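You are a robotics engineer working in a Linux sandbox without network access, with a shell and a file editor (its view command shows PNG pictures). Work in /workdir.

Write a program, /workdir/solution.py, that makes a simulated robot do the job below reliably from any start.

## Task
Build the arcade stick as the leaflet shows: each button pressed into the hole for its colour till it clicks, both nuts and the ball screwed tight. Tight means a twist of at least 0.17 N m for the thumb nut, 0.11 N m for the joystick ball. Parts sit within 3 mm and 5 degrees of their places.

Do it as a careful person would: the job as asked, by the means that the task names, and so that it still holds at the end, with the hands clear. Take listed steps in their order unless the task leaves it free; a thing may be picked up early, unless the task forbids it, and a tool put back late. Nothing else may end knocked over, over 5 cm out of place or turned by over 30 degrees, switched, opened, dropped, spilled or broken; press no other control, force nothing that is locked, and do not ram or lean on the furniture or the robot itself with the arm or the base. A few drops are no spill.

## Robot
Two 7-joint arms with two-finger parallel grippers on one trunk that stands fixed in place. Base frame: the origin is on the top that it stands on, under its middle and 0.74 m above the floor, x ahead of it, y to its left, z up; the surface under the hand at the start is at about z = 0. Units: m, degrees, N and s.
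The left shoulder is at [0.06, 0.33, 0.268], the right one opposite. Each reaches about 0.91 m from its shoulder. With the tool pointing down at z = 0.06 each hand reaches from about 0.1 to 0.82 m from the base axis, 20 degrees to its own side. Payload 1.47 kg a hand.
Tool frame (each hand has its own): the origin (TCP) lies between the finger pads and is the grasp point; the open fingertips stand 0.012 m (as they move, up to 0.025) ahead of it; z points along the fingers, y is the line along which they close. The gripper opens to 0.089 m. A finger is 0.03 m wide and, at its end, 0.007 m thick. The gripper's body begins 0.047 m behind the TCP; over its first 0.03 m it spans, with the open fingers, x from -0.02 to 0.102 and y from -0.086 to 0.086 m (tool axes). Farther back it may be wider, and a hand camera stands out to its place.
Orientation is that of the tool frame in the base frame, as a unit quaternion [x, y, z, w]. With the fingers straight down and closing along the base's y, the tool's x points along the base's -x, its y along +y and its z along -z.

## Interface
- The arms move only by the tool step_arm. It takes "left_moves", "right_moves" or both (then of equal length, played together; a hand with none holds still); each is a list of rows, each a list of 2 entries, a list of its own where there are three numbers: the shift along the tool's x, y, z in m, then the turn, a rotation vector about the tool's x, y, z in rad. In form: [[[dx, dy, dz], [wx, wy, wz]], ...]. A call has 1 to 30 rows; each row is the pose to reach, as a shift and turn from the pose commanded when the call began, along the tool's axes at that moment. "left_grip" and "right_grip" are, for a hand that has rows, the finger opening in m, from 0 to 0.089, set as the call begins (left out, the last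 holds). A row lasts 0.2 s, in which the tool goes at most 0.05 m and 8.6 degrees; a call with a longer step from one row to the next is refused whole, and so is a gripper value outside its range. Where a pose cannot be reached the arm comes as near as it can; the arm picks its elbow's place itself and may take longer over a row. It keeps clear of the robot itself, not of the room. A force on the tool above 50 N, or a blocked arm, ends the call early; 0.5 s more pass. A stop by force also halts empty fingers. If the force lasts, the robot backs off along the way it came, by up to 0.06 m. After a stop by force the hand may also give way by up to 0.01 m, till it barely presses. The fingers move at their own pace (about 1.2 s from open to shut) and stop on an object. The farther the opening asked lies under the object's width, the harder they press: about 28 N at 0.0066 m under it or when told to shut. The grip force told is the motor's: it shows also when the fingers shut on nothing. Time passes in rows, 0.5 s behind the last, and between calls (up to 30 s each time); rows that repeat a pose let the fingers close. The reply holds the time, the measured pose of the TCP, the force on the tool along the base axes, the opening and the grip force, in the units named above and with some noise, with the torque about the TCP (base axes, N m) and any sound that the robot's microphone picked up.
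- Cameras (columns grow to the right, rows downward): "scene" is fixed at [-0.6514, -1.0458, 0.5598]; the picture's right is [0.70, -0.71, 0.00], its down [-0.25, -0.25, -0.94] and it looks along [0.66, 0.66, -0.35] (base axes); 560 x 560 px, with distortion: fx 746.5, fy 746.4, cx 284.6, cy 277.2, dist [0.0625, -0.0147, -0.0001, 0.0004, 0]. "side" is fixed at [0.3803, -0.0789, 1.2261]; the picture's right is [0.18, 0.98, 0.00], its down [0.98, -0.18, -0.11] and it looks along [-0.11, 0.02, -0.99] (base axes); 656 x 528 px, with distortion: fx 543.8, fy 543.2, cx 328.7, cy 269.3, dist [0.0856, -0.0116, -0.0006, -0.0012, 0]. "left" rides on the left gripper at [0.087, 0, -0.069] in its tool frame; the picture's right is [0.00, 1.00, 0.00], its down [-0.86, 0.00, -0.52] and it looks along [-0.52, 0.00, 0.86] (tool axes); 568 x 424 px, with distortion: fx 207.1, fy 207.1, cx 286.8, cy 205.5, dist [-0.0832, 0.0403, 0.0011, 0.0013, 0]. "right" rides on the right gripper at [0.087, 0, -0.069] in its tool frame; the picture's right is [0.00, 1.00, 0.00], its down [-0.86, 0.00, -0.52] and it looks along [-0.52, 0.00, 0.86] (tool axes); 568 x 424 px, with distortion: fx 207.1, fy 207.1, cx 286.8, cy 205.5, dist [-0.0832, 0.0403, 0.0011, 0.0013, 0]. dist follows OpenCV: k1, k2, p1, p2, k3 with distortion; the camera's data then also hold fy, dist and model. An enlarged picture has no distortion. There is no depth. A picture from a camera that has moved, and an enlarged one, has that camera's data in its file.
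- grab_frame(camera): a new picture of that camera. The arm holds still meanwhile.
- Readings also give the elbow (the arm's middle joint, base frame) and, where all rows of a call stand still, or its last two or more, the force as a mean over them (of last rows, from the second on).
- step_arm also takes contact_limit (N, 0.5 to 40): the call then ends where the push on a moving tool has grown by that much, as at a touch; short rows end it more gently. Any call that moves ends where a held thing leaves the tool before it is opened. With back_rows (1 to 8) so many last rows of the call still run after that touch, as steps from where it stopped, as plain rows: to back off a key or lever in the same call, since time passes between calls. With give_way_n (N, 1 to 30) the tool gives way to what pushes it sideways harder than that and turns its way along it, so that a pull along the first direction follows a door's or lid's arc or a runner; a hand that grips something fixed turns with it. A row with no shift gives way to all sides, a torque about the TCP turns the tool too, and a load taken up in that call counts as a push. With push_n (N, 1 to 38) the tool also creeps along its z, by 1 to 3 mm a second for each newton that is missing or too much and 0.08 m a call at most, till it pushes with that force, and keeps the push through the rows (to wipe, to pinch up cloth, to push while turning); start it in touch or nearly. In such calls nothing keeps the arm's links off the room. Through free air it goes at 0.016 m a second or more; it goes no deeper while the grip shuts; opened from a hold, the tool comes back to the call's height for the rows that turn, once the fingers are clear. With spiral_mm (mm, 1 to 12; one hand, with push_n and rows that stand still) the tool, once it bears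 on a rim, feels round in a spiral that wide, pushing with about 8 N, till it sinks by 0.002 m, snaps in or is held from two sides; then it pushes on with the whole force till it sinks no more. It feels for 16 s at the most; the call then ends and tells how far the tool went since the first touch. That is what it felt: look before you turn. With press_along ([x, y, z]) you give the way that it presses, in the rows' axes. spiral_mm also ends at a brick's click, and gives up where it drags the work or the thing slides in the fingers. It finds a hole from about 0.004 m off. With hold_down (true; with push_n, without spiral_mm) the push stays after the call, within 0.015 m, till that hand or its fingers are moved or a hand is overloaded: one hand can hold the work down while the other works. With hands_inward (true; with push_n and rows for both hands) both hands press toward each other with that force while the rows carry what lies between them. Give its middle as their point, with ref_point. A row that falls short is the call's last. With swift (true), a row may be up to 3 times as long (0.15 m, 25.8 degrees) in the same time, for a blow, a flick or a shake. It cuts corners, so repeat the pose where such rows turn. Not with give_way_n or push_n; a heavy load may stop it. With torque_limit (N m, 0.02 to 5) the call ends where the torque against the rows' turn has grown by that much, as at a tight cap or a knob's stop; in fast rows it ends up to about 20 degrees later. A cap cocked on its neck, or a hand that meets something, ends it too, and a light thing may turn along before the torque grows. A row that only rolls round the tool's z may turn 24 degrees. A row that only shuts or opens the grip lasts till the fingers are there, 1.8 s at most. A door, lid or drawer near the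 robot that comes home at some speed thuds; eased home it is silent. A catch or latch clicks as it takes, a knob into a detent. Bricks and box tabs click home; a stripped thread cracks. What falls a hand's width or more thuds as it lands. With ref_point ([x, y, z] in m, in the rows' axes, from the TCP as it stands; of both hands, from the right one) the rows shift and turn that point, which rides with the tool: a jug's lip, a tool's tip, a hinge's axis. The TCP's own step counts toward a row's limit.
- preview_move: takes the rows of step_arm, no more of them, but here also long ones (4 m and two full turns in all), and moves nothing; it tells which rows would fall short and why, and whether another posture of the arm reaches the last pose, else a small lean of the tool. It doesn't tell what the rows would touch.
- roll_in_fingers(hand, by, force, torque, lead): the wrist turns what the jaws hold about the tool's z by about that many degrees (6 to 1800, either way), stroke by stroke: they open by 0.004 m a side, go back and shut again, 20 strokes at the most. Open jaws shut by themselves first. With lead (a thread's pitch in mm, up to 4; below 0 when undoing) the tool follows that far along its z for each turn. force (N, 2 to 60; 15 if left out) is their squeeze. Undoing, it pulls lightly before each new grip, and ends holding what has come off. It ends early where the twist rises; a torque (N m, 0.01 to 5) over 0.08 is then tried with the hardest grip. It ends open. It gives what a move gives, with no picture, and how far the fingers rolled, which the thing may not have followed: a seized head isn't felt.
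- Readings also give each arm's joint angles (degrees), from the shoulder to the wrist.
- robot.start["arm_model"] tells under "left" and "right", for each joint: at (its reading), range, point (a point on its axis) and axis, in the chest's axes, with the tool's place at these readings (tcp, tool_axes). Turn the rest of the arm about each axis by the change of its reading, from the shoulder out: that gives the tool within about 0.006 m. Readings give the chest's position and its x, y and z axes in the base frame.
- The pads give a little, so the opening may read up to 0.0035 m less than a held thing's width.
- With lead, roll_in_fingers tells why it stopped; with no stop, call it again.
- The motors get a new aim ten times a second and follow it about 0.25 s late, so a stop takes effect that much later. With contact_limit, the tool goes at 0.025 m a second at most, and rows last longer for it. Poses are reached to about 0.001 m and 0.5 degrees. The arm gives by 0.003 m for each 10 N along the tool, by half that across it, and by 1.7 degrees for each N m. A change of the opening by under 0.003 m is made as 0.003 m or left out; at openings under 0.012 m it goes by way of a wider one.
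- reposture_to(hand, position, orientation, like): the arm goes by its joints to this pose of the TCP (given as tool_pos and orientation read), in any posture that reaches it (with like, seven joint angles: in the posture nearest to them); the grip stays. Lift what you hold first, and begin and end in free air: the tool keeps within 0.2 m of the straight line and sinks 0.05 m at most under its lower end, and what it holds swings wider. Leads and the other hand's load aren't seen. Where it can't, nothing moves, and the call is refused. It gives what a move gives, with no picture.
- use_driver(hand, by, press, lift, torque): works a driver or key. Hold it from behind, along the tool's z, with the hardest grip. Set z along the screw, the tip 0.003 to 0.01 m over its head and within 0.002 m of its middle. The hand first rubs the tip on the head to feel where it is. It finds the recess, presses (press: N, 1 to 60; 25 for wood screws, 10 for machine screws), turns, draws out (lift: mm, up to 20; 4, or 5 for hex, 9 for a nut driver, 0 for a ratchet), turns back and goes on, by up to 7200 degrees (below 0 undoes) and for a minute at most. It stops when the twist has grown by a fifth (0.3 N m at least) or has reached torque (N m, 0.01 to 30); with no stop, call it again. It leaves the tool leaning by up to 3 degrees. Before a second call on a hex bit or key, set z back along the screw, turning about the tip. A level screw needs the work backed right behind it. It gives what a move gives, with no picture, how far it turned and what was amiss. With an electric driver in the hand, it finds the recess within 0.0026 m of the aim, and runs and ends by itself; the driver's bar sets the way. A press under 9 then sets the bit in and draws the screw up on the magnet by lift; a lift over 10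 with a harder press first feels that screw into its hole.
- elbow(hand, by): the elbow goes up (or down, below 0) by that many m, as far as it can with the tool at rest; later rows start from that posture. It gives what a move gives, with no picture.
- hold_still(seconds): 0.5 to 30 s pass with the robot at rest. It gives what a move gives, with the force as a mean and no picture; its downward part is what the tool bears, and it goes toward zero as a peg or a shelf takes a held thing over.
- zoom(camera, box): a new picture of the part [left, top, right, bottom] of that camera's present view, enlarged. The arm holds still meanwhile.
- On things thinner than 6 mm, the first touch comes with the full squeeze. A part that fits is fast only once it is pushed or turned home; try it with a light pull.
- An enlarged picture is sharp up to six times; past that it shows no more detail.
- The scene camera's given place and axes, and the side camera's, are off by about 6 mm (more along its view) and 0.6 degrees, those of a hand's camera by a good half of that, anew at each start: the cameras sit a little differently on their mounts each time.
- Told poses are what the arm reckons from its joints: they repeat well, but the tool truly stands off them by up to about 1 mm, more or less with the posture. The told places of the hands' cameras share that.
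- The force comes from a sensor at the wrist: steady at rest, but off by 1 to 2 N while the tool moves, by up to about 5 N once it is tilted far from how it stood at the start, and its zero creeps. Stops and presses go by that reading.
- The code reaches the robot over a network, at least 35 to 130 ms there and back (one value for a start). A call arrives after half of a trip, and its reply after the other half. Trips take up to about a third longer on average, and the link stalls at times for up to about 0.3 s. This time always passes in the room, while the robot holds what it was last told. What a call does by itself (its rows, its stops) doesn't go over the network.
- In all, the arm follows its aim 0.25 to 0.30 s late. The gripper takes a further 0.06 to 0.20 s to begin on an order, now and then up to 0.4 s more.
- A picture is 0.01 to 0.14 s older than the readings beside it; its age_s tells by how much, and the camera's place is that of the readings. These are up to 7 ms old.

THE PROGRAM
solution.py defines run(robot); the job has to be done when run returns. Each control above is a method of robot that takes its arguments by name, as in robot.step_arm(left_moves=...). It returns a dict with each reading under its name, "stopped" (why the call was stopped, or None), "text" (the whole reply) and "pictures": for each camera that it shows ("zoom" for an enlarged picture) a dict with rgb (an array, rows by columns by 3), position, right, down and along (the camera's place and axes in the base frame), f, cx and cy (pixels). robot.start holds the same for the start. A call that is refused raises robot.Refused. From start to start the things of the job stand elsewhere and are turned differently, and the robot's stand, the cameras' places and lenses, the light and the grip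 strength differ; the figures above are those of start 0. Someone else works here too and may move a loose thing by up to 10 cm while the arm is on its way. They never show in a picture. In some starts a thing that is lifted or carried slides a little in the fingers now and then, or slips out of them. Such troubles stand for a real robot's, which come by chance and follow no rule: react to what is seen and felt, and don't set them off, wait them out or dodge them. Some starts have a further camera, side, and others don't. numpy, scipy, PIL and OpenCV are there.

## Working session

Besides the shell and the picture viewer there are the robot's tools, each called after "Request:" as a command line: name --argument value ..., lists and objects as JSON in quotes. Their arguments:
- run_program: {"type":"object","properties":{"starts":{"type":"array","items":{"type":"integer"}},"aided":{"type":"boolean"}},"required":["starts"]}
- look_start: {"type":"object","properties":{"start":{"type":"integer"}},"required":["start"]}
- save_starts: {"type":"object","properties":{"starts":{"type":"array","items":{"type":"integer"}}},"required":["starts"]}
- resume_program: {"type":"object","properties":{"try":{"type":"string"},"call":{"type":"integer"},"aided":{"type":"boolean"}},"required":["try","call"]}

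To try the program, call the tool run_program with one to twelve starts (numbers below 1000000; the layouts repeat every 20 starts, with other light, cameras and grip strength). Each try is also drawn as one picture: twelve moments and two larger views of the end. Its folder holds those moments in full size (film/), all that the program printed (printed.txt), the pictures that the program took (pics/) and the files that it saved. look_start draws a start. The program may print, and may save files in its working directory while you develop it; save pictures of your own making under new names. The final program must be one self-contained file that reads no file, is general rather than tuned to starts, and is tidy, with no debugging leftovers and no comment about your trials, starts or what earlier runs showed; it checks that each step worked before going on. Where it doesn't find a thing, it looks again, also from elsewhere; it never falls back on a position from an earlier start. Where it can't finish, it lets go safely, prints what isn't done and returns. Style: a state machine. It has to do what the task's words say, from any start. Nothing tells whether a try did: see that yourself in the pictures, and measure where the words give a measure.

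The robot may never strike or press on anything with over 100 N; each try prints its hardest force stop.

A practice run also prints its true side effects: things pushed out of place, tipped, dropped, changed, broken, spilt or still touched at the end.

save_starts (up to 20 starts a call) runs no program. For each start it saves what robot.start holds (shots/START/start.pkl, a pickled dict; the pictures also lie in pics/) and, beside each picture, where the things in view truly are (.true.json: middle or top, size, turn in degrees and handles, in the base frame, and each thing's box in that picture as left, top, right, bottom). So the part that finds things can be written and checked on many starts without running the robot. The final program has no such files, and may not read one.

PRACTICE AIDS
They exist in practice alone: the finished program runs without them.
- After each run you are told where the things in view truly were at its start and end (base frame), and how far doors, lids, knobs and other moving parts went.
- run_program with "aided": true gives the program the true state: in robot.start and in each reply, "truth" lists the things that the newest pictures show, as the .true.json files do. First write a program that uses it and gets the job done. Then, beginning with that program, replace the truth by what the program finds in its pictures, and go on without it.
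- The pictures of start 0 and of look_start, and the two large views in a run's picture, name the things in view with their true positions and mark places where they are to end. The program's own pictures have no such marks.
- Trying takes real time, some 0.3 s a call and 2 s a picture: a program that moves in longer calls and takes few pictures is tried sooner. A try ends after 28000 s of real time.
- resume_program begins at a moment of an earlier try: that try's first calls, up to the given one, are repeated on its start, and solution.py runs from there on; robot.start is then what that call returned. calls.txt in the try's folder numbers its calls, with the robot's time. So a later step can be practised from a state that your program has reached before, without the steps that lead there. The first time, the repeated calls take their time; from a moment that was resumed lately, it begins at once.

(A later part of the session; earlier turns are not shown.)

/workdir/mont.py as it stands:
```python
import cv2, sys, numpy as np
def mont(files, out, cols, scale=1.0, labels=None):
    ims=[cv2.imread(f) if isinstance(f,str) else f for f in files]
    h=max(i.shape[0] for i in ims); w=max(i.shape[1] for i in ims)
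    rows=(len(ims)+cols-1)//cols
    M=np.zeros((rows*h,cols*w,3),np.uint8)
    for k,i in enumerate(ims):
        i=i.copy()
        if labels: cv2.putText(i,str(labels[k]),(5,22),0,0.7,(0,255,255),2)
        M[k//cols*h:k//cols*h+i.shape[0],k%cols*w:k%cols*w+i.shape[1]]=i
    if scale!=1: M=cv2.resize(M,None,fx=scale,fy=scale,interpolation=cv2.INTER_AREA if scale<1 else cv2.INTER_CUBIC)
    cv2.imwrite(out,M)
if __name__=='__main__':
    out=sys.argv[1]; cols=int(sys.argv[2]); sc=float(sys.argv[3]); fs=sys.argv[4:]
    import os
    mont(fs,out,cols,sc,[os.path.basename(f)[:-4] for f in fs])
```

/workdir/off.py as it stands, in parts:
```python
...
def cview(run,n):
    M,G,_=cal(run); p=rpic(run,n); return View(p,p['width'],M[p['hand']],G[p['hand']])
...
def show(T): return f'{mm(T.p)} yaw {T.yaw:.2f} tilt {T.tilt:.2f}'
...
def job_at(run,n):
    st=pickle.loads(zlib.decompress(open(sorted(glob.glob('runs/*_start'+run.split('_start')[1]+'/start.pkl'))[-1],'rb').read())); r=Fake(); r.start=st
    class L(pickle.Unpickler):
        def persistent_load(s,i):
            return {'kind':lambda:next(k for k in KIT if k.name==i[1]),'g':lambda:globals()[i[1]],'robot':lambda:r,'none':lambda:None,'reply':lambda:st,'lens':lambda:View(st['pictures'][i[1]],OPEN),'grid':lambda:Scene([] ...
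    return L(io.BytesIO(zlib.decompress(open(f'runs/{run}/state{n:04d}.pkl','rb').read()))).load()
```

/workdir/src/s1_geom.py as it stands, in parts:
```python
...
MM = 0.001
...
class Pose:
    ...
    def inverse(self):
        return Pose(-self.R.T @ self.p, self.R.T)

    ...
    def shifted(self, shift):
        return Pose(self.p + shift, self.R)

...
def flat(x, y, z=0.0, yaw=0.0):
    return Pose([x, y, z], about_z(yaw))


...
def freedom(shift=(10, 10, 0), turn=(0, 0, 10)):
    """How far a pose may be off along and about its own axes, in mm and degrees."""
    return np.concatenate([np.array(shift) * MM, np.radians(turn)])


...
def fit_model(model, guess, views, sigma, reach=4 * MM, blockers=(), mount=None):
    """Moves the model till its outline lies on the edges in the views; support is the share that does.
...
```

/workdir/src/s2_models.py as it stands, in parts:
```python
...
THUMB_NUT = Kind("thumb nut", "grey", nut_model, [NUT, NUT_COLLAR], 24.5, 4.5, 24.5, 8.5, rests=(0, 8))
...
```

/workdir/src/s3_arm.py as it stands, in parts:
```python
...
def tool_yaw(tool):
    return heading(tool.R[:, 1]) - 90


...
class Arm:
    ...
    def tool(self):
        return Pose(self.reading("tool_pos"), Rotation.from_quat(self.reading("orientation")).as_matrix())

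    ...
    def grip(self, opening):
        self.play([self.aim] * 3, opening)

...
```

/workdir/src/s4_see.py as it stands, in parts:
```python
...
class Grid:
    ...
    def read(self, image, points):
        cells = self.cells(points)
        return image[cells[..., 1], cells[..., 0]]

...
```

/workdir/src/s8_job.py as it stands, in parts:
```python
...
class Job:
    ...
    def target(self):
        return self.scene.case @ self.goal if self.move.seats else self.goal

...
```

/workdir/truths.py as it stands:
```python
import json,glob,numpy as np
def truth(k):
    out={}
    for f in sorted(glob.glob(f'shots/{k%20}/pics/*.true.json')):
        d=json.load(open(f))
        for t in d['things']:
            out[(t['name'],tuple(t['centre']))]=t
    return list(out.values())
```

Request:
run_program --starts '[180,181,182,183,184,185,186,187]'

```text
start 180: the program ran to its end; ended at 1551 s after 939 calls; force stops 0; side effects: none; picture: runs/064_start180/film.png
truly, at the start (base frame, m): circuit board middle [0.506, 0.296, 0.017], turned -131.0 degrees; joystick unit middle [0.477, -0.035, 0.039], turned -14.0 degrees; button panel middle [0.27, 0.296, 0.026], turned -108.0 degrees; shaft sleeve middle [0.459, -0.187, 0.023], turned -28.0 degrees; dust washer middle [0.454, -0.425, 0.019], turned -90.0 degrees; thumb nut middle [0.3, -0.307, 0.007], turned 4.0 degrees; thumb nut middle [0.377, -0.319, 0.007], turned -135.0 degrees; orange arcade button middle [0.351, -0.532, 0.015], turned -153.0 degrees; teal arcade button middle [0.132, 0.021, 0.015], turned -54.0 degrees; white arcade button middle [0.135, -0.066, 0.015], turned -141.0 degrees; purple arcade button middle [0.174, -0.24, 0.015], turned -50.0 degrees; teal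 arcade button middle [0.388, -0.26, 0.015], turned 60.0 degrees; purple arcade button middle [0.151, -0.55, 0.015], turned 78.0 degrees; orange arcade button middle [0.623, -0.377, 0.015], turned -5.0 degrees; white arcade button middle [0.171, -0.451, 0.015], turned -15.0 degrees; start button middle [0.428, -0.108, 0.015], turned -42.0 degrees
truly, at the end (base frame, m): circuit board middle [0.294, -0.093, 0.018], turned -91.0 degrees; joystick unit middle [0.288, 0.032, 0.047], turned 90.0 degrees; button panel middle [0.296, -0.054, 0.048], turned -91.0 degrees; shaft sleeve middle [0.288, 0.032, 0.06], turned -57.0 degrees; dust washer middle [0.288, 0.032, 0.051], turned -44.0 degrees; thumb nut middle [0.359, 0.068, 0.057], turned 90.0 degrees; thumb nut middle [0.231, -0.174, 0.057], turned 41.0 degrees; orange arcade button middle [0.301, -0.039, 0.046], turned -80.0 degrees; teal arcade button middle [0.261, -0.038, 0.046], turned -100.0 degrees; white arcade button middle [0.315, -0.115, 0.046], turned -157.0 degrees; purple arcade button middle [0.275, -0.076, 0.046], turned -98.0 degrees; teal arcade button middle [0.315, -0.077, 0.046], turned 179.0 degrees; purple arcade button middle [0.308, -0.153, 0.046], turned 137.0 degrees; orange arcade button middle [0.275, -0.114, 0.046], turned 147.0 degrees; white arcade button middle [0.268, -0.152, 0.046], turned 87.0 degrees; start button middle [0.348, -0.019, 0.046], turned -160.0 degrees
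CARRY: the right hand was stopped short: stopped in row 16 (right hand): the held thing left the tool; the commanded pose is now the measured one
APPROACH: the left arm finds no way to its place
APPROACH: the right arm finds no way to its place
APPROACH: the left arm finds no way to its place
LOCATE: the orange button is not where it was
The arcade stick is built.
calls 939 time 1550s cpu 181s hues ['orange', 'teal', 'grey', 'purple', 'teal', 'purple', 'orange', 'grey']

start 181: the program ran to its end; ended at 1494 s after 915 calls; force stops 0; side effects: none; picture: runs/064_start181/film.png
truly, at the start (base frame, m): circuit board middle [0.395, 0.528, 0.016], turned 116.0 degrees; joystick unit middle [0.397, 0.295, 0.039], turned -102.0 degrees; button panel middle [0.195, 0.543, 0.026], turned -101.0 degrees; shaft sleeve middle [0.494, 0.052, 0.015], turned 29.0 degrees; dust washer middle [0.404, -0.175, 0.019], turned -90.0 degrees; thumb nut middle [0.328, -0.072, 0.007], turned 164.0 degrees; thumb nut middle [0.223, -0.138, 0.007], turned 16.0 degrees; orange arcade button middle [0.498, -0.144, 0.015], turned -11.0 degrees; teal arcade button middle [0.323, -0.243, 0.015], turned -108.0 degrees; white arcade button middle [0.493, -0.022, 0.015], turned -106.0 degrees; purple arcade button middle [0.08, -0.121, 0.015], turned 80.0 degrees; teal arcade button middle [0.166, -0.013, 0.015], turned 29.0 degrees; purple arcade button middle [0.079, 0.202, 0.015], turned 8.0 degrees; orange arcade button middle [0.165, -0.251, 0.015], turned -163.0 degrees; white arcade button middle [0.438, 0.117, 0.015], turned 109.0 degrees; start button middle [0.301, -0.148, 0.015], turned 133.0 degrees
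truly, at the end (base frame, m): circuit board middle [0.245, 0.161, 0.018], turned -89.0 degrees; joystick unit middle [0.235, 0.286, 0.047], turned -89.0 degrees; button panel middle [0.244, 0.2, 0.048], turned -89.0 degrees; shaft sleeve middle [0.235, 0.286, 0.06], turned 43.0 degrees; dust washer middle [0.235, 0.286, 0.051], turned 31.0 degrees; thumb nut middle [0.183, 0.078, 0.057], turned -57.0 degrees; thumb nut middle [0.305, 0.324, 0.057], turned 136.0 degrees; orange arcade button middle [0.248, 0.216, 0.046], turned 125.0 degrees; teal arcade button middle [0.208, 0.215, 0.046], turned -32.0 degrees; white arcade button middle [0.219, 0.101, 0.046], turned -14.0 degrees; purple arcade button middle [0.259, 0.102, 0.046], turned 82.0 degrees; teal arcade button middle [0.264, 0.178, 0.046], turned 59.0 degrees; purple arcade button middle [0.224, 0.177, 0.046], turned 130.0 degrees; orange arcade button middle [0.224, 0.139, 0.046], turned 169.0 degrees; white arcade button middle [0.264, 0.14, 0.046], turned 125.0 degrees; start button middle [0.295, 0.236, 0.046], turned 134.0 degrees
LOCATE: the joystick is not where it was
APPROACH: the left arm finds no way to its place
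The arcade stick is built.
calls 915 time 1494s cpu 179s hues ['orange', 'teal', 'grey', 'purple', 'teal', 'purple', 'orange', 'grey']

start 182: the program ran to its end; ended at 1405 s after 864 calls; force stops 0; side effects: none; picture: runs/064_start182/film.png
truly, at the start (base frame, m): circuit board middle [0.479, 0.474, 0.019], turned -164.0 degrees; joystick unit middle [0.514, 0.357, 0.039], turned -65.0 degrees; button panel middle [0.219, 0.598, 0.026], turned -81.0 degrees; shaft sleeve middle [0.523, 0.031, 0.015], turned -67.0 degrees; dust washer middle [0.45, -0.153, 0.019], turned -91.0 degrees; thumb nut middle [0.382, -0.137, 0.007], turned 82.0 degrees; thumb nut middle [0.525, 0.197, 0.007], turned 8.0 degrees; orange arcade button middle [0.245, -0.046, 0.015], turned -171.0 degrees; teal arcade button middle [0.133, -0.158, 0.015], turned -66.0 degrees; white arcade button middle [0.216, 0.051, 0.015], turned 109.0 degrees; purple arcade button middle [0.518, 0.076, 0.015], turned -173.0 degrees; teal arcade button middle [0.259, -0.151, 0.015], turned -5.0 degrees; purple arcade button middle [0.545, -0.206, 0.015], turned 169.0 degrees; orange arcade button middle [0.428, 0.167, 0.015], turned -21.0 degrees; white arcade button middle [0.358, -0.061, 0.015], turned -116.0 degrees; start button middle [0.389, 0.054, 0.015], turned -178.0 degrees
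truly, at the end (base frame, m): circuit board middle [0.282, 0.215, 0.018], turned -90.0 degrees; joystick unit middle [0.273, 0.34, 0.047], turned -179.0 degrees; button panel middle [0.281, 0.255, 0.048], turned -90.0 degrees; shaft sleeve middle [0.273, 0.34, 0.06], turned 103.0 degrees; dust washer middle [0.273, 0.34, 0.051], turned -120.0 degrees; thumb nut middle [0.343, 0.377, 0.057], turned -90.0 degrees; thumb nut middle [0.219, 0.133, 0.057], turned 166.0 degrees; orange arcade button middle [0.286, 0.27, 0.046], turned -111.0 degrees; teal arcade button middle [0.246, 0.27, 0.046], turned -37.0 degrees; white arcade button middle [0.301, 0.194, 0.046], turned 109.0 degrees; purple arcade button middle [0.261, 0.232, 0.046], turned -38.0 degrees; teal arcade button middle [0.301, 0.232, 0.046], turned 11.0 degrees; purple arcade button middle [0.296, 0.156, 0.046], turned -86.0 degrees; orange arcade button middle [0.261, 0.194, 0.046], turned -111.0 degrees; white arcade button middle [0.256, 0.156, 0.046], turned -58.0 degrees; start button middle [0.333, 0.29, 0.046], turned -118.0 degrees
The arcade stick is built.
calls 864 time 1405s cpu 143s hues ['orange', 'teal', 'grey', 'purple', 'teal', 'purple', 'orange', 'grey']

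start 183: the program ran to its end; ended at 1953 s after 1086 calls; force stops 1, the hardest at 50 N; side effects: none; picture: runs/064_start183/film.png
truly, at the start (base frame, m): circuit board middle [0.465, 0.527, 0.019], turned 108.0 degrees; joystick unit middle [0.393, 0.164, 0.039], turned -8.0 degrees; button panel middle [0.212, 0.552, 0.026], turned -70.0 degrees; shaft sleeve middle [0.46, 0.154, 0.015], turned -96.0 degrees; dust washer middle [0.404, -0.175, 0.019], turned -90.0 degrees; thumb nut middle [0.324, -0.005, 0.007], turned 30.0 degrees; thumb nut middle [0.115, -0.042, 0.007], turned -55.0 degrees; orange arcade button middle [0.524, -0.098, 0.015], turned 117.0 degrees; teal arcade button middle [0.202, 0.008, 0.015], turned 77.0 degrees; white arcade button middle [0.103, -0.236, 0.015], turned -124.0 degrees; purple arcade button middle [0.234, -0.057, 0.015], turned -75.0 degrees; teal arcade button middle [0.494, -0.179, 0.015], turned -45.0 degrees; purple arcade button middle [0.026, -0.106, 0.015], turned -120.0 degrees; orange arcade button middle [0.185, -0.193, 0.015], turned 82.0 degrees; white arcade button middle [0.325, -0.145, 0.015], turned 124.0 degrees; start button middle [0.481, 0.22, 0.015], turned 155.0 degrees
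truly, at the end (base frame, m): circuit board middle [0.243, 0.163, 0.018], turned -91.0 degrees; joystick unit middle [0.237, 0.289, 0.047], turned 0.0 degrees; button panel middle [0.243, 0.204, 0.048], turned -91.0 degrees; shaft sleeve middle [0.237, 0.289, 0.06], turned -97.0 degrees; dust washer middle [0.238, 0.289, 0.051], turned 41.0 degrees; thumb nut middle [0.179, 0.083, 0.057], turned 58.0 degrees; thumb nut middle [0.308, 0.325, 0.057], turned 74.0 degrees; orange arcade button middle [0.249, 0.219, 0.046], turned -124.0 degrees; teal arcade button middle [0.263, 0.18, 0.046], turned 121.0 degrees; white arcade button middle [0.215, 0.106, 0.046], turned -142.0 degrees; purple arcade button middle [0.255, 0.105, 0.046], turned -61.0 degrees; teal arcade button middle [0.209, 0.22, 0.046], turned 20.0 degrees; purple arcade button middle [0.223, 0.181, 0.046], turned 28.0 degrees; orange arcade button middle [0.222, 0.143, 0.046], turned 21.0 degrees; white arcade button middle [0.262, 0.142, 0.046], turned -176.0 degrees; start button middle [0.296, 0.238, 0.046], turned -56.0 degrees
LOCATE: the teal button is not where it was
CARRY: the right hand was stopped short: stopped in row 3 (right hand): the force on the tool passed its limit at 50 N (the readings are from after the stop); the commanded pose is now the measured one
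CARRY: the left hand was stopped short: stopped in row 17 (left hand): the held thing left the tool; the commanded pose is now the measured one
CARRY: the left hand was stopped short: stopped in row 3 (left hand): the held thing left the tool; the commanded pose is now the measured one
The arcade stick is built.
calls 1086 time 1953s cpu 428s hues ['orange', 'teal', 'grey', 'purple', 'teal', 'purple', 'orange', 'grey']

start 184: the program ran to its end; ended at 1539 s after 904 calls; force stops 0; side effects: none; picture: runs/064_start184/film.png
truly, at the start (base frame, m): circuit board middle [0.489, 0.525, 0.019], turned 111.0 degrees; joystick unit middle [0.453, 0.208, 0.039], turned -101.0 degrees; button panel middle [0.189, 0.596, 0.026], turned -75.0 degrees; shaft sleeve middle [0.453, -0.212, 0.015], turned -10.0 degrees; dust washer middle [0.424, -0.115, 0.019], turned -92.0 degrees; thumb nut middle [0.274, 0.051, 0.007], turned 159.0 degrees; thumb nut middle [0.547, 0.295, 0.007], turned 150.0 degrees; orange arcade button middle [0.534, -0.052, 0.015], turned -43.0 degrees; teal arcade button middle [0.33, 0.057, 0.015], turned -170.0 degrees; white arcade button middle [0.305, -0.066, 0.015], turned 177.0 degrees; purple arcade button middle [0.337, -0.149, 0.015], turned 107.0 degrees; teal arcade button middle [0.089, 0.1, 0.015], turned 106.0 degrees; purple arcade button middle [0.5, -0.156, 0.015], turned -168.0 degrees; orange arcade button middle [0.165, -0.052, 0.015], turned -97.0 degrees; white arcade button middle [0.205, -0.277, 0.015], turned 99.0 degrees; start button middle [0.211, -0.184, 0.015], turned -83.0 degrees
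truly, at the end (base frame, m): circuit board middle [0.295, 0.211, 0.018], turned -90.0 degrees; joystick unit middle [0.287, 0.336, 0.047], turned 91.0 degrees; button panel middle [0.295, 0.25, 0.048], turned -90.0 degrees; shaft sleeve middle [0.287, 0.336, 0.06], turned 117.0 degrees; dust washer middle [0.286, 0.336, 0.051], turned -47.0 degrees; thumb nut middle [0.357, 0.373, 0.057], turned -9.0 degrees; thumb nut middle [0.234, 0.129, 0.057], turned -54.0 degrees; orange arcade button middle [0.275, 0.189, 0.046], turned 47.0 degrees; teal arcade button middle [0.26, 0.265, 0.046], turned -65.0 degrees; white arcade button middle [0.315, 0.19, 0.046], turned 117.0 degrees; purple arcade button middle [0.31, 0.152, 0.046], turned 153.0 degrees; teal arcade button middle [0.315, 0.228, 0.046], turned 121.0 degrees; purple arcade button middle [0.275, 0.227, 0.046], turned -123.0 degrees; orange arcade button middle [0.3, 0.265, 0.046], turned -37.0 degrees; white arcade button middle [0.27, 0.151, 0.046], turned 143.0 degrees; start button middle [0.347, 0.286, 0.046], turned -9.0 degrees
The arcade stick is built.
calls 904 time 1538s cpu 149s hues ['orange', 'teal', 'grey', 'purple', 'teal', 'purple', 'orange', 'grey']

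start 185: the program ran to its end; ended at 1709 s after 942 calls; force stops 0; side effects: none; picture: runs/064_start185/film.png
truly, at the start (base frame, m): circuit board middle [0.448, 0.173, 0.018], turned 166.0 degrees; joystick unit middle [0.407, 0.025, 0.039], turned 130.0 degrees; button panel middle [0.226, 0.211, 0.026], turned -100.0 degrees; shaft sleeve middle [0.502, -0.367, 0.015], turned -168.0 degrees; dust washer middle [0.404, -0.475, 0.019], turned -90.0 degrees; thumb nut middle [0.156, -0.484, 0.007], turned 28.0 degrees; thumb nut middle [0.484, -0.001, 0.007], turned -60.0 degrees; orange arcade button middle [0.445, -0.131, 0.015], turned 175.0 degrees; teal arcade button middle [0.375, -0.195, 0.015], turned -122.0 degrees; white arcade button middle [0.274, -0.311, 0.015], turned 132.0 degrees; purple arcade button middle [0.234, -0.59, 0.015], turned 36.0 degrees; teal arcade button middle [0.13, -0.239, 0.015], turned 89.0 degrees; purple arcade button middle [0.469, -0.296, 0.015], turned 174.0 degrees; orange arcade button middle [0.19, -0.375, 0.015], turned 162.0 degrees; white arcade button middle [-0.009, -0.427, 0.015], turned 128.0 degrees; start button middle [0.4, -0.071, 0.015], turned 77.0 degrees
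truly, at the end (base frame, m): circuit board middle [0.239, -0.146, 0.018], turned -91.0 degrees; joystick unit middle [0.233, -0.021, 0.047], turned -180.0 degrees; button panel middle [0.24, -0.105, 0.048], turned -91.0 degrees; shaft sleeve middle [0.233, -0.021, 0.06], turned 24.0 degrees; dust washer middle [0.233, -0.021, 0.051], turned -76.0 degrees; thumb nut middle [0.176, -0.227, 0.057], turned -110.0 degrees; thumb nut middle [0.304, 0.015, 0.057], turned 119.0 degrees; orange arcade button middle [0.245, -0.09, 0.046], turned 129.0 degrees; teal arcade button middle [0.26, -0.129, 0.046], turned 27.0 degrees; white arcade button middle [0.259, -0.167, 0.046], turned -108.0 degrees; purple arcade button middle [0.252, -0.205, 0.046], turned 155.0 degrees; teal arcade button middle [0.205, -0.09, 0.046], turned -33.0 degrees; purple arcade button middle [0.22, -0.128, 0.046], turned 68.0 degrees; orange arcade button middle [0.219, -0.166, 0.046], turned -124.0 degrees; white arcade button middle [0.212, -0.204, 0.046], turned -174.0 degrees; start button middle [0.293, -0.071, 0.046], turned 61.0 degrees
LOCATE: the teal button is not where it was
LOCATE: the purple button is not where it was
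The arcade stick is built.
calls 942 time 1709s cpu 188s hues ['orange', 'teal', 'grey', 'purple', 'teal', 'purple', 'orange', 'grey']

start 186: the program ran to its end; ended at 1579 s after 938 calls; force stops 0; side effects: none; picture: runs/064_start186/film.png
truly, at the start (base frame, m): circuit board middle [0.406, 0.496, 0.019], turned 113.0 degrees; joystick unit middle [0.447, 0.241, 0.039], turned -99.0 degrees; button panel middle [0.166, 0.554, 0.026], turned -89.0 degrees; shaft sleeve middle [0.228, 0.007, 0.015], turned -9.0 degrees; dust washer middle [0.404, -0.175, 0.019], turned -90.0 degrees; thumb nut middle [0.136, -0.143, 0.007], turned -86.0 degrees; thumb nut middle [0.51, 0.165, 0.007], turned 27.0 degrees; orange arcade button middle [0.474, -0.048, 0.015], turned 28.0 degrees; teal arcade button middle [0.064, 0.234, 0.015], turned 150.0 degrees; white arcade button middle [0.162, -0.013, 0.015], turned 15.0 degrees; purple arcade button middle [0.307, -0.192, 0.015], turned -62.0 degrees; teal arcade button middle [0.212, -0.102, 0.015], turned 46.0 degrees; purple arcade button middle [0.058, -0.064, 0.015], turned 86.0 degrees; orange arcade button middle [0.339, -0.02, 0.015], turned 105.0 degrees; white arcade button middle [0.477, 0.101, 0.015], turned 113.0 degrees; start button middle [0.232, -0.174, 0.015], turned 81.0 degrees
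truly, at the end (base frame, m): circuit board middle [0.235, 0.169, 0.018], turned -91.0 degrees; joystick unit middle [0.229, 0.294, 0.047], turned -90.0 degrees; button panel middle [0.235, 0.209, 0.048], turned -91.0 degrees; shaft sleeve middle [0.23, 0.294, 0.06], turned -6.0 degrees; dust washer middle [0.23, 0.294, 0.051], turned 2.0 degrees; thumb nut middle [0.3, 0.33, 0.057], turned 65.0 degrees; thumb nut middle [0.171, 0.088, 0.057], turned -160.0 degrees; orange arcade button middle [0.214, 0.149, 0.046], turned -33.0 degrees; teal arcade button middle [0.2, 0.225, 0.046], turned -126.0 degrees; white arcade button middle [0.254, 0.148, 0.046], turned 44.0 degrees; purple arcade button middle [0.247, 0.11, 0.046], turned -18.0 degrees; teal arcade button middle [0.255, 0.186, 0.046], turned 59.0 degrees; purple arcade button middle [0.215, 0.187, 0.046], turned 145.0 degrees; orange arcade button middle [0.24, 0.224, 0.046], turned 119.0 degrees; white arcade button middle [0.207, 0.111, 0.046], turned 142.0 degrees; start button middle [0.288, 0.243, 0.046], turned 125.0 degrees
APPROACH: the left arm finds no way to its place
APPROACH: the right arm finds no way to its place
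APPROACH: the right hand was stopped short: out of reach
LOCATE: the teal button is not where it was
The arcade stick is built.
calls 938 time 1579s cpu 173s hues ['orange', 'teal', 'grey', 'purple', 'teal', 'purple', 'orange', 'grey']

start 187: the program ran to its end; ended at 1065 s after 585 calls; force stops 0; side effects: none; picture: runs/064_start187/film.png
truly, at the start (base frame, m): circuit board middle [0.481, 0.465, 0.014], turned 87.0 degrees; joystick unit middle [0.434, 0.092, 0.039], turned -170.0 degrees; button panel middle [0.247, 0.396, 0.026], turned -98.0 degrees; shaft sleeve middle [0.257, -0.298, 0.015], turned 140.0 degrees; dust washer middle [0.449, -0.382, 0.019], turned -92.0 degrees; thumb nut middle [0.267, -0.252, 0.007], turned -134.0 degrees; thumb nut middle [0.156, -0.128, 0.007], turned -85.0 degrees; orange arcade button middle [0.53, -0.112, 0.015], turned -134.0 degrees; teal arcade button middle [0.141, 0.047, 0.015], turned 120.0 degrees; white arcade button middle [0.308, -0.381, 0.015], turned 178.0 degrees; purple arcade button middle [0.522, -0.002, 0.015], turned 49.0 degrees; teal arcade button middle [0.099, -0.03, 0.015], turned 141.0 degrees; purple arcade button middle [0.263, -0.187, 0.015], turned -63.0 degrees; orange arcade button middle [0.193, -0.218, 0.015], turned -167.0 degrees; white arcade button middle [0.383, -0.265, 0.015], turned -74.0 degrees; start button middle [0.368, -0.202, 0.015], turned 140.0 degrees
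truly, at the end (base frame, m): circuit board middle [0.29, 0.012, 0.018], turned -84.0 degrees; joystick unit middle [0.27, 0.136, 0.047], turned -174.0 degrees; button panel middle [0.287, 0.053, 0.048], turned -84.0 degrees; shaft sleeve middle [0.257, -0.298, 0.015], turned 140.0 degrees; dust washer middle [0.449, -0.382, 0.019], turned -92.0 degrees; thumb nut middle [0.384, 0.13, 0.012], turned -178.0 degrees; thumb nut middle [0.336, 0.18, 0.062], turned -171.0 degrees; orange arcade button middle [0.53, -0.112, 0.015], turned -134.0 degrees; teal arcade button middle [0.141, 0.047, 0.015], turned 120.0 degrees; white arcade button middle [0.308, -0.381, 0.015], turned 178.0 degrees; purple arcade button middle [0.522, -0.002, 0.015], turned 49.0 degrees; teal arcade button middle [0.099, -0.03, 0.015], turned 141.0 degrees; purple arcade button middle [0.263, -0.187, 0.015], turned -63.0 degrees; orange arcade button middle [0.193, -0.218, 0.015], turned -167.0 degrees; white arcade button middle [0.383, -0.265, 0.015], turned -74.0 degrees; start button middle [0.368, -0.202, 0.015], turned 140.0 degrees
TIGHTEN: the thumb nut is not on its thread
CARRY: the right hand was stopped short: out of reach
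PICK: the thumb nut does not come up freely
PICK: the thumb nut does not come up freely
PICK: the thumb nut does not come up freely
PICK: the thumb nut does not come up freely
PICK: the thumb nut does not come up freely
PICK: the thumb nut does not come up freely
PICK: the thumb nut does not come up freely
PICK: the thumb nut does not come up freely
PICK: the thumb nut does not come up freely
PICK: the thumb nut does not come up freely
PICK: the thumb nut does not come up freely
PICK: the thumb nut does not come up freely
PICK: the thumb nut does not come up freely
Not done: thumb nut, thumb nut, start button, orange button, teal button, white button, purple button, teal button, purple button, orange button, white button, sleeve, washer, ball
calls 585 time 1065s cpu 432s hues ['orange', 'teal', 'grey', 'purple', 'teal', 'purple', 'orange', 'grey']
```

```bash
cd /workdir; grep -n "TROUBLE" runs/064_start187/log.txt | head -4; grep -n "^== " runs/064_start187/log.txt | sed -n 25,60p | cut -c1-200
```

```text
381:!! TROUBLE tighten the thumb nut is not on its thread
422:!! TROUBLE carry the right hand was stopped short: out of reach
471:!! TROUBLE pick the thumb nut does not come up freely
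519:!! TROUBLE pick the thumb nut does not come up freely
297:== CARRY after #166 
301:== ALIGN after #169 
314:== LOWER after #179 
323:== CHECK after #187 foot [0.4 0.5 0.7]
328:== CHOOSE after #190 
329:== APPROACH after #190 thumb nut right cost 1.3 seats True stance 0/0 from [ 156.6 -130.    -1.1] yaw -90.0 tilt 0.0 to [359.9 172.9  49.8] yaw -45.1 tilt 0.0
337:== LOCATE after #197 
346:== PICK after #203 
353:== CARRY after #207 
357:== ALIGN after #210 
365:== INSERT after #214 
369:== THREAD after #217 foot [ 1.6 -0.1  4. ]
375:== TIGHTEN after #222 foot [-2.6 -2.3  3.6]
382:== RECOVER after #226 
385:== SEARCH after #228 
397:== CHOOSE after #239 
398:== APPROACH after #239 thumb nut right cost 1.3 seats True stance 0/0 from [ 266.9 -254.7   -0.7] yaw -135.0 tilt 0.0 to [361.9 171.7  49.8] yaw -44.9 tilt 0.0
403:== LOCATE after #243 
411:== PICK after #248 
418:== CARRY after #252 
423:== RECOVER after #255 foot [ 6.6  2.9 17.9]
427:== SEARCH after #258 
451:== CHOOSE after #280 
452:== APPROACH after #280 thumb nut left cost 1.1 seats True stance 0/0 from [348.6 176.1  54.7] yaw 150.0 tilt 0.0 to [361.9 171.7  49.8] yaw -134.9 tilt 0.0
457:== LOCATE after #284 
467:== PICK after #291 
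472:== RECOVER after #294 
475:== SEARCH after #296 
495:== CHOOSE after #314 
496:== APPROACH after #314 thumb nut left cost 1.1 seats True stance 0/0 from [348.  176.   54.7] yaw 180.0 tilt 0.0 to [361.9 171.7  49.8] yaw -134.9 tilt 0.0
501:== LOCATE after #318 
515:== PICK after #328 
520:== RECOVER after #331 
523:== SEARCH after #333 
533:== CHOOSE after #341 
534:== APPROACH after #341 thumb nut left cost 1.2 seats True stance 0/0 from [348.1 175.7  54.7] yaw 120.0 tilt 0.0 to [361.9 171.7  49.8] yaw -134.9 tilt 0.0
```

View /workdir/runs/064_start187/film.png

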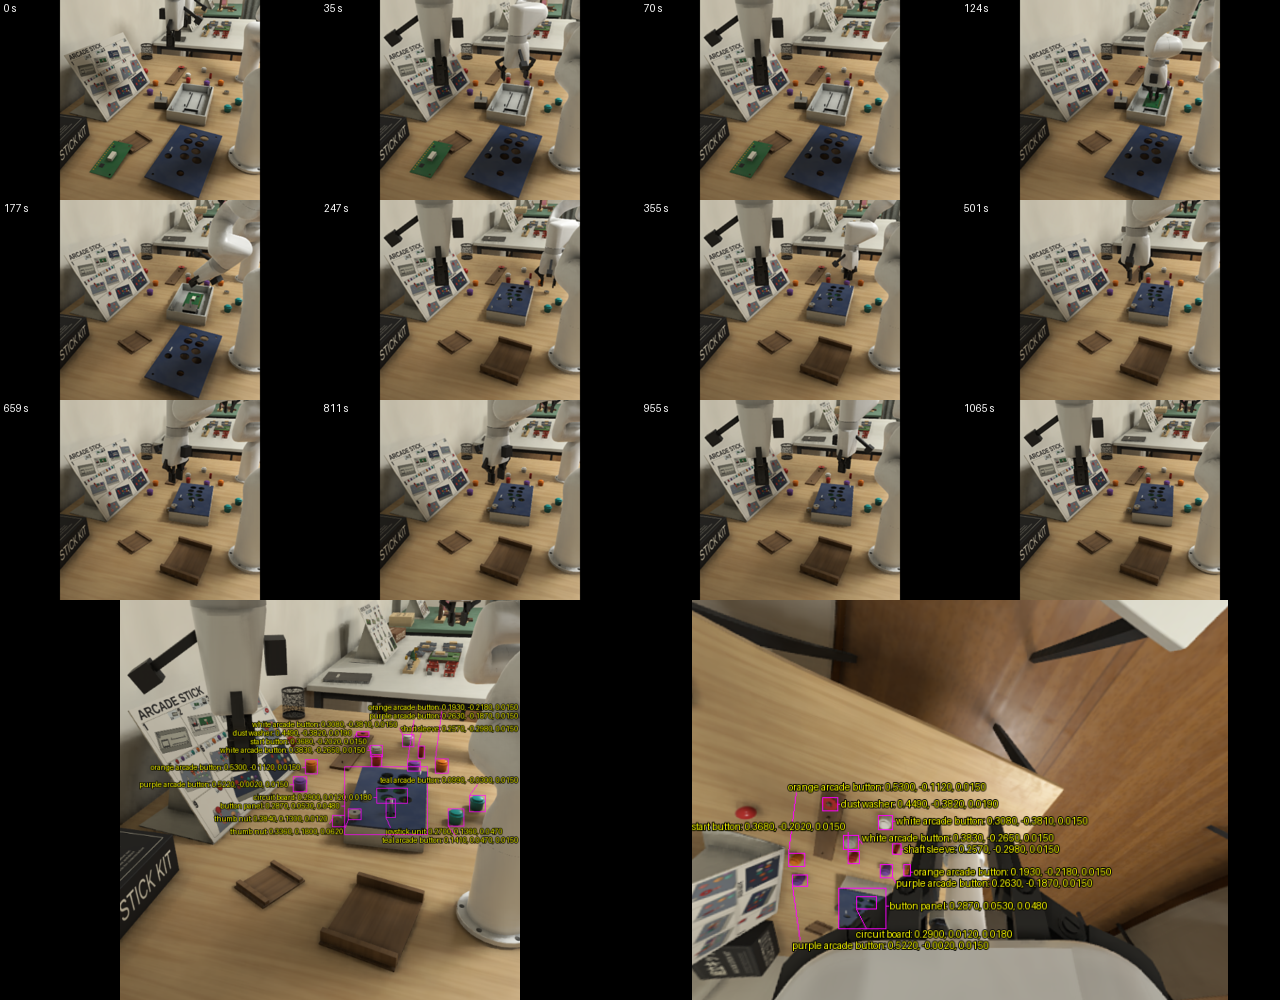

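```bash
cd /workdir && sed -n 357,472p runs/064_start187/log.txt | cut -c1-230 | grep -v "^#[0-9]* prev [lr]$"
```

```text
== ALIGN after #210 
#211 263s step r lim=10 p 359.3,173.0,95.2 q 56,30,4,98,-2,52,-74 F 0,-0,-0 w 24.8/28 
#212 grab r
#213 zoom r
>>  fit <genexpr> thumb nut [359.6 172.6  64.9] yaw -45.1 tilt 0.2 moved [ 0.  -0.3 -0.4] sup 0.98 n 65
>>  fit <genexpr> thumb nut [359.9 172.3  64.5] yaw -45.1 tilt 0.5 moved [ 0.5 -0.3 -0.7] sup 0.98 n 65
>>  fit measure_case panel [300.   49.7  49.8] yaw -89.9 tilt 0.0 moved [ 1.4  2.4 -0.2] sup 0.88 n 218
#214 264s step r  p 361.5,172.1,93.2 q 56,31,3,98,-2,51,-74 F 0,0,-0 w 24.8/28 
== INSERT after #214 
#215 265s step r lim=5 p 361.5,172.4,89.9 q 56,31,4,98,-2,51,-74 F 0,-0,0 w 24.8/28 stopped in row 1 (right hand): TOUCH
#216 282s step r push_n=8 spiral_mm=2.5 p 362.6,170.9,84.1 q 54,31,5,99,-4,50,-74 F 4,-2,10 w 24.8/28 the right tool went since the first touch: [0.0008, -0.0019, -0.0056]
#217 284s step r  p 362.6,170.9,84.1 q 55,31,5,99,-4,50,-74 F 6,1,3 w 24.8/28 
== THREAD after #217 foot [ 1.6 -0.1  4. ]
#219 288s step r push_n=4 p 359.6,172.7,83.7 q 77,33,-21,99,14,51,75 F 3,5,3 w 23.1/28 
#220 289s step r  p 359.6,172.7,83.7 q 77,33,-21,99,14,51,75 F 3,5,1 w 23.1/28 
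#221 290s step r lim=4 p 358.9,171.7,83.7 q 77,33,-21,99,14,51,75 F -2,-2,2 w 23.1/28 stopped in row 2 (right hand): TOUCH
#222 291s step r lim=4 p 358.9,171.6,83.7 q 77,33,-20,99,14,51,75 F -1,-1,-1 w 23.1/28 stopped in row 2 (right hand): TOUCH
== TIGHTEN after #222 foot [-2.6 -2.3  3.6]
#223 293s step r grip=0.0348 p 358.9,171.6,83.6 q 77,33,-20,99,14,51,75 F 0,0,-0 w 34.3/0 
#225 296s step r  p 359.0,171.9,83.9 q 51,32,10,99,-6,50,-72 F 0,-0,-0 w 34.3/0 
#226 zoom r
>>  fit centre_on thumb nut [359.9 172.3  52.5] yaw -44.9 tilt 0.0 moved [-0.1  1.  -1. ] sup 0.21 n 14
!! TROUBLE tighten the thumb nut is not on its thread
== RECOVER after #226 
#227 297s step r grip=0.0383 p 359.1,171.8,83.9 q 51,32,10,99,-6,50,-72 F 0,-0,-0 w 38.4/0 
#228 298s step r  p 358.3,171.7,140.1 q 50,27,11,96,-6,58,-72 F 0,-0,-0 w 38.4/0 
== SEARCH after #228 
#230 301s step r  p 274.4,31.2,200.1 q 46,-8,12,130,2,58,-77 F 0,-0,-0 w 38.4/0 
#231 303s repo r  p 172.8,-96.2,199.7 q 63,-43,1,157,1,65,-1 F -0,-0,-0 w 38.4/0 
#232 grab r
#233 zoom r
#234 zoom r
#235 318s repo r  p 173.2,-96.1,200.0 q 64,-43,-0,157,-0,65,-120 F 0,-0,0 w 38.4/0 
#236 grab r
#237 zoom r
#238 329s repo r  p 173.3,-96.0,200.1 q 66,-43,-2,157,-1,65,121 F 0,-0,-0 w 38.4/0 
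#239 grab r
== CHOOSE after #239 
== APPROACH after #239 thumb nut right cost 1.3 seats True stance 0/0 from [ 266.9 -254.7   -0.7] yaw -135.0 tilt 0.0 to [361.9 171.7  49.8] yaw -44.9 tilt 0.0
#240 333s step r grip=0.0445 p 173.3,-96.0,200.1 q 66,-43,-2,157,-1,65,121 F 0,0,-0 w 44.4/0 
#241 337s repo r  p 304.2,-241.2,200.5 q 20,-43,0,157,0,66,-25 F 0,0,-0 w 44.4/0 
#243 339s step r  p 266.3,-254.7,118.9 q 20,-47,0,173,0,54,-25 F 0,-0,0 w 44.4/0 
== LOCATE after #243 
#244 grab r
#245 zoom r
#246 zoom r
>>  fit locate thumb nut [ 266.8 -252.8   -0.6] yaw -135.0 tilt 0.0 moved [-1.2 -1.4  0.1] sup 1.00 n 66
#247 349s step r lim=8 p 266.4,-252.8,64.0 q 20,-34,0,178,0,37,-24 F 0,-0,0 w 44.4/0 
#248 zoom r
>>  fit locate thumb nut [ 267.1 -252.6    0.3] yaw -135.0 tilt 0.0 moved [-0.4  0.1  1. ] sup 1.00 n 132
== PICK after #248 
#249 351s step r lim=6 p 266.9,-252.5,29.5 q 20,-22,0,179,0,24,-25 F 0,-0,0 w 44.4/0 
#250 353s step r grip=0.0 p 266.8,-252.5,29.3 q 20,-22,0,179,0,24,-25 F 0,-0,0 w 24.8/28 
#251 354s step r lim=12 p 267.0,-252.8,37.1 q 20,-25,0,179,0,27,-25 F 0,-0,-1 w 24.8/28 
#252 zoom r
>>  fit <genexpr> thumb nut [ 267.2 -253.     7.6] yaw -135.2 tilt 0.1 moved [ 0.1  0.3 -0.1] sup 1.00 n 66
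>>  fit <genexpr> thumb nut [ 266.8 -253.4    7.2] yaw -135.2 tilt 0.5 moved [ 0.6  0.4 -0.5] sup 1.00 n 66
== CARRY after #252 
#254 359s step r  p 426.1,7.7,41.5 q 33,22,9,122,-6,36,-52 F 0,-1,-0 w 24.8/28 
#255 363s step r  p 368.0,169.0,97.2 q 42,32,19,98,-14,52,-68 F 8,-5,3 w 24.8/28 
!! TROUBLE carry the right hand was stopped short: out of reach
== RECOVER after #255 foot [ 6.6  2.9 17.9]
#256 364s step r lim=8 p 361.8,171.3,100.3 q 42,31,20,98,-13,53,-68 F 0,-0,-0 w 24.8/28 
#257 366s step r grip=0.0318 p 361.7,171.4,100.2 q 42,31,20,98,-13,53,-68 F 0,-0,-0 w 32.0/0 
#258 367s step r  p 361.6,172.0,140.0 q 42,28,21,96,-12,58,-69 F 0,-0,-0 w 32.0/0 
== SEARCH after #258 
#260 369s step r  p 276.9,29.6,199.7 q 35,-8,23,130,4,58,-79 F 0,-0,-0 w 32.0/0 
#261 373s repo r  p 221.5,-673.6,330.2 q -66,-19,1,120,0,80,0 F 0,-0,-0 w 32.0/0 
#262 375s repo l  p 361.8,171.0,200.2 q 28,-24,0,145,0,59,0 F 0,-0,0 w 33.7/0 
#263 grab l
#264 zoom l
#265 zoom l
#266 zoom l
#267 zoom l
>>  add thumb nut [348.6 176.1  54.7] yaw 0.0 tilt 0.0
#268 zoom l
#269 400s repo l  p 361.8,171.9,199.7 q 26,-24,2,145,1,59,119 F -0,-0,0 w 33.7/0 
#270 grab l
#271 zoom l
#272 zoom l
#273 zoom l
#274 zoom l
#275 zoom l
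#276 zoom l
#277 435s repo l  p 361.9,171.6,199.9 q 28,-23,-1,144,-0,59,-120 F -0,-0,0 w 33.7/0 
#278 grab l
#279 zoom l
#280 zoom l
== CHOOSE after #280 
== APPROACH after #280 thumb nut left cost 1.1 seats True stance 0/0 from [348.6 176.1  54.7] yaw 150.0 tilt 0.0 to [361.9 171.7  49.8] yaw -134.9 tilt 0.0
#281 444s step l grip=0.0445 p 361.9,171.6,199.8 q 28,-23,-1,144,-0,59,-120 F -0,-0,1 w 44.9/0 
#282 447s repo l  p 348.9,176.1,200.1 q 27,-26,1,147,0,60,-2 F 0,-0,0 w 44.9/0 
#284 449s step l  p 349.0,176.0,173.9 q 27,-24,1,150,0,55,-2 F -0,-0,0 w 44.9/0 
== LOCATE after #284 
#285 grab l
#286 zoom l
#287 zoom l
#288 zoom l
#289 zoom l
>>  fit locate thumb nut [349.1 175.8  55.6] yaw 150.0 tilt 0.0 moved [-0.5  0.   0.9] sup 1.00 n 66
#290 466s step l lim=8 p 348.7,176.1,119.6 q 27,-18,1,155,0,43,-2 F 0,-0,0 w 44.9/0 
#291 zoom l
>>  fit locate thumb nut [349.4 175.8  56.3] yaw 150.0 tilt 0.0 moved [-0.3 -0.1  0.7] sup 0.98 n 130
== PICK after #291 
#292 468s step l lim=6 p 349.1,176.1,85.5 q 27,-12,1,157,0,36,-2 F 0,-0,1 w 44.9/0 
#293 470s step l grip=0.0 p 349.4,176.8,85.6 q 27,-12,1,157,0,36,-2 F 2,2,1 w 24.5/28 
#294 471s step l lim=12 p 348.4,176.4,89.1 q 27,-13,1,156,0,37,-2 F -0,-1,-9 w 24.5/29 
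!! TROUBLE pick the thumb nut does not come up freely
== RECOVER after #294 
```

```bash
cd /workdir && python3 mont.py my/a.png 3 0.8 runs/064_start187/p0213.jpg runs/064_start187/p0226.jpg runs/064_start187/p0263.jpg runs/064_start187/p0267.jpg runs/064_start187/p0289.jpg runs/064_start187/p0291.jpg
```

```text
(no output)
```

View /workdir/my/a.png

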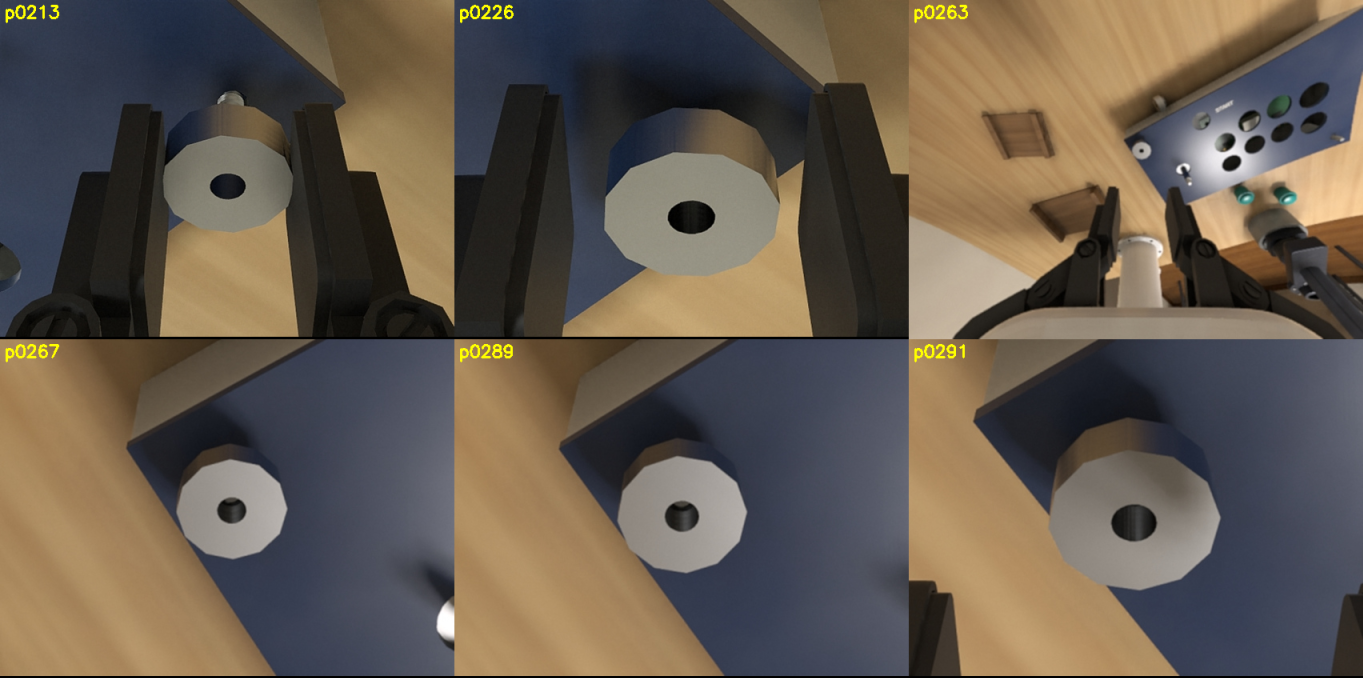

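```bash
cd /workdir && cat > t23.py <<'E'
exec(open('off.py').read())
job=job_at('064_start187',222); v=cview('064_start187',226)
held=v.tool@job.grip.inverse(); print(show(held),show(job.target))
guess=flat(*held.p,tool_yaw(v.tool))
for d in itertools.product((0,3,-3),(0,),(0,3)):
    f=fit_model(THUMB_NUT.model,guess.shifted(np.array(d)*MM),[v],freedom((2,2,2),(0,0,0)),4*MM); print(d,show(f.pose),f.support,f.count)
for z in (0,3,6):
    f=fit_model(THUMB_NUT.model,flat(*job.target.p[:2],job.target.p[2]+z*MM,guess.yaw),[v],freedom((2,2,2),(0,0,0)),4*MM); print(z,show(f.pose),f.support,f.count)
E
python3 t23.py; grep -h "fit centre_on" runs/06[34]*/log.txt | awk '{for(i=1;i<=NF;i++) if($i=="sup") print $(i+1)}' | sort -n | head -12 | tr '\n' ' '; grep -n TROUBLE runs/064_start183/log.txt | cut -c1-150
```

```text
[359.57 170.93  53.47] yaw -44.87 tilt 0.45 [361.91 171.71  49.76] yaw -44.95 tilt 0.00
(0, 0, 0) [361.99 169.82  55.69] yaw -44.87 tilt 0.00 1.0 66
(0, 0, 3) [361.88 169.92  55.83] yaw -44.87 tilt 0.00 1.0 66
(3, 0, 0) [362.07 169.74  55.59] yaw -44.87 tilt 0.00 1.0 66
(3, 0, 3) [361.97 169.84  55.72] yaw -44.87 tilt 0.00 1.0 66
(-3, 0, 0) [359.83 171.9   50.17] yaw -44.87 tilt 0.00 0.42424242424242425 28
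(-3, 0, 3) [361.79 170.    55.94] yaw -44.87 tilt 0.00 1.0 66
0 [360.89 170.99  48.51] yaw -44.87 tilt 0.00 0.4696969696969697 31
3 [362.06 169.75  55.6 ] yaw -44.87 tilt 0.00 1.0 66
6 [361.95 169.85  55.74] yaw -44.87 tilt 0.00 1.0 66
0.21 0.69 0.71 0.73 0.73 0.75 0.75 0.77 0.77 0.79 0.81 0.81 828:!! TROUBLE locate the teal button is not where it was
866:!! TROUBLE carry the right hand was stopped short: stopped in row 3 (right hand): the force on the tool passed its limit at 50 N (the readings are
907:!! TROUBLE carry the left hand was stopped short: stopped in row 17 (left hand): the held thing left the tool; the commanded pose is now the measu
989:!! TROUBLE carry the left hand was stopped short: stopped in row 3 (left hand): the held thing left the tool; the commanded pose is now the measur
```

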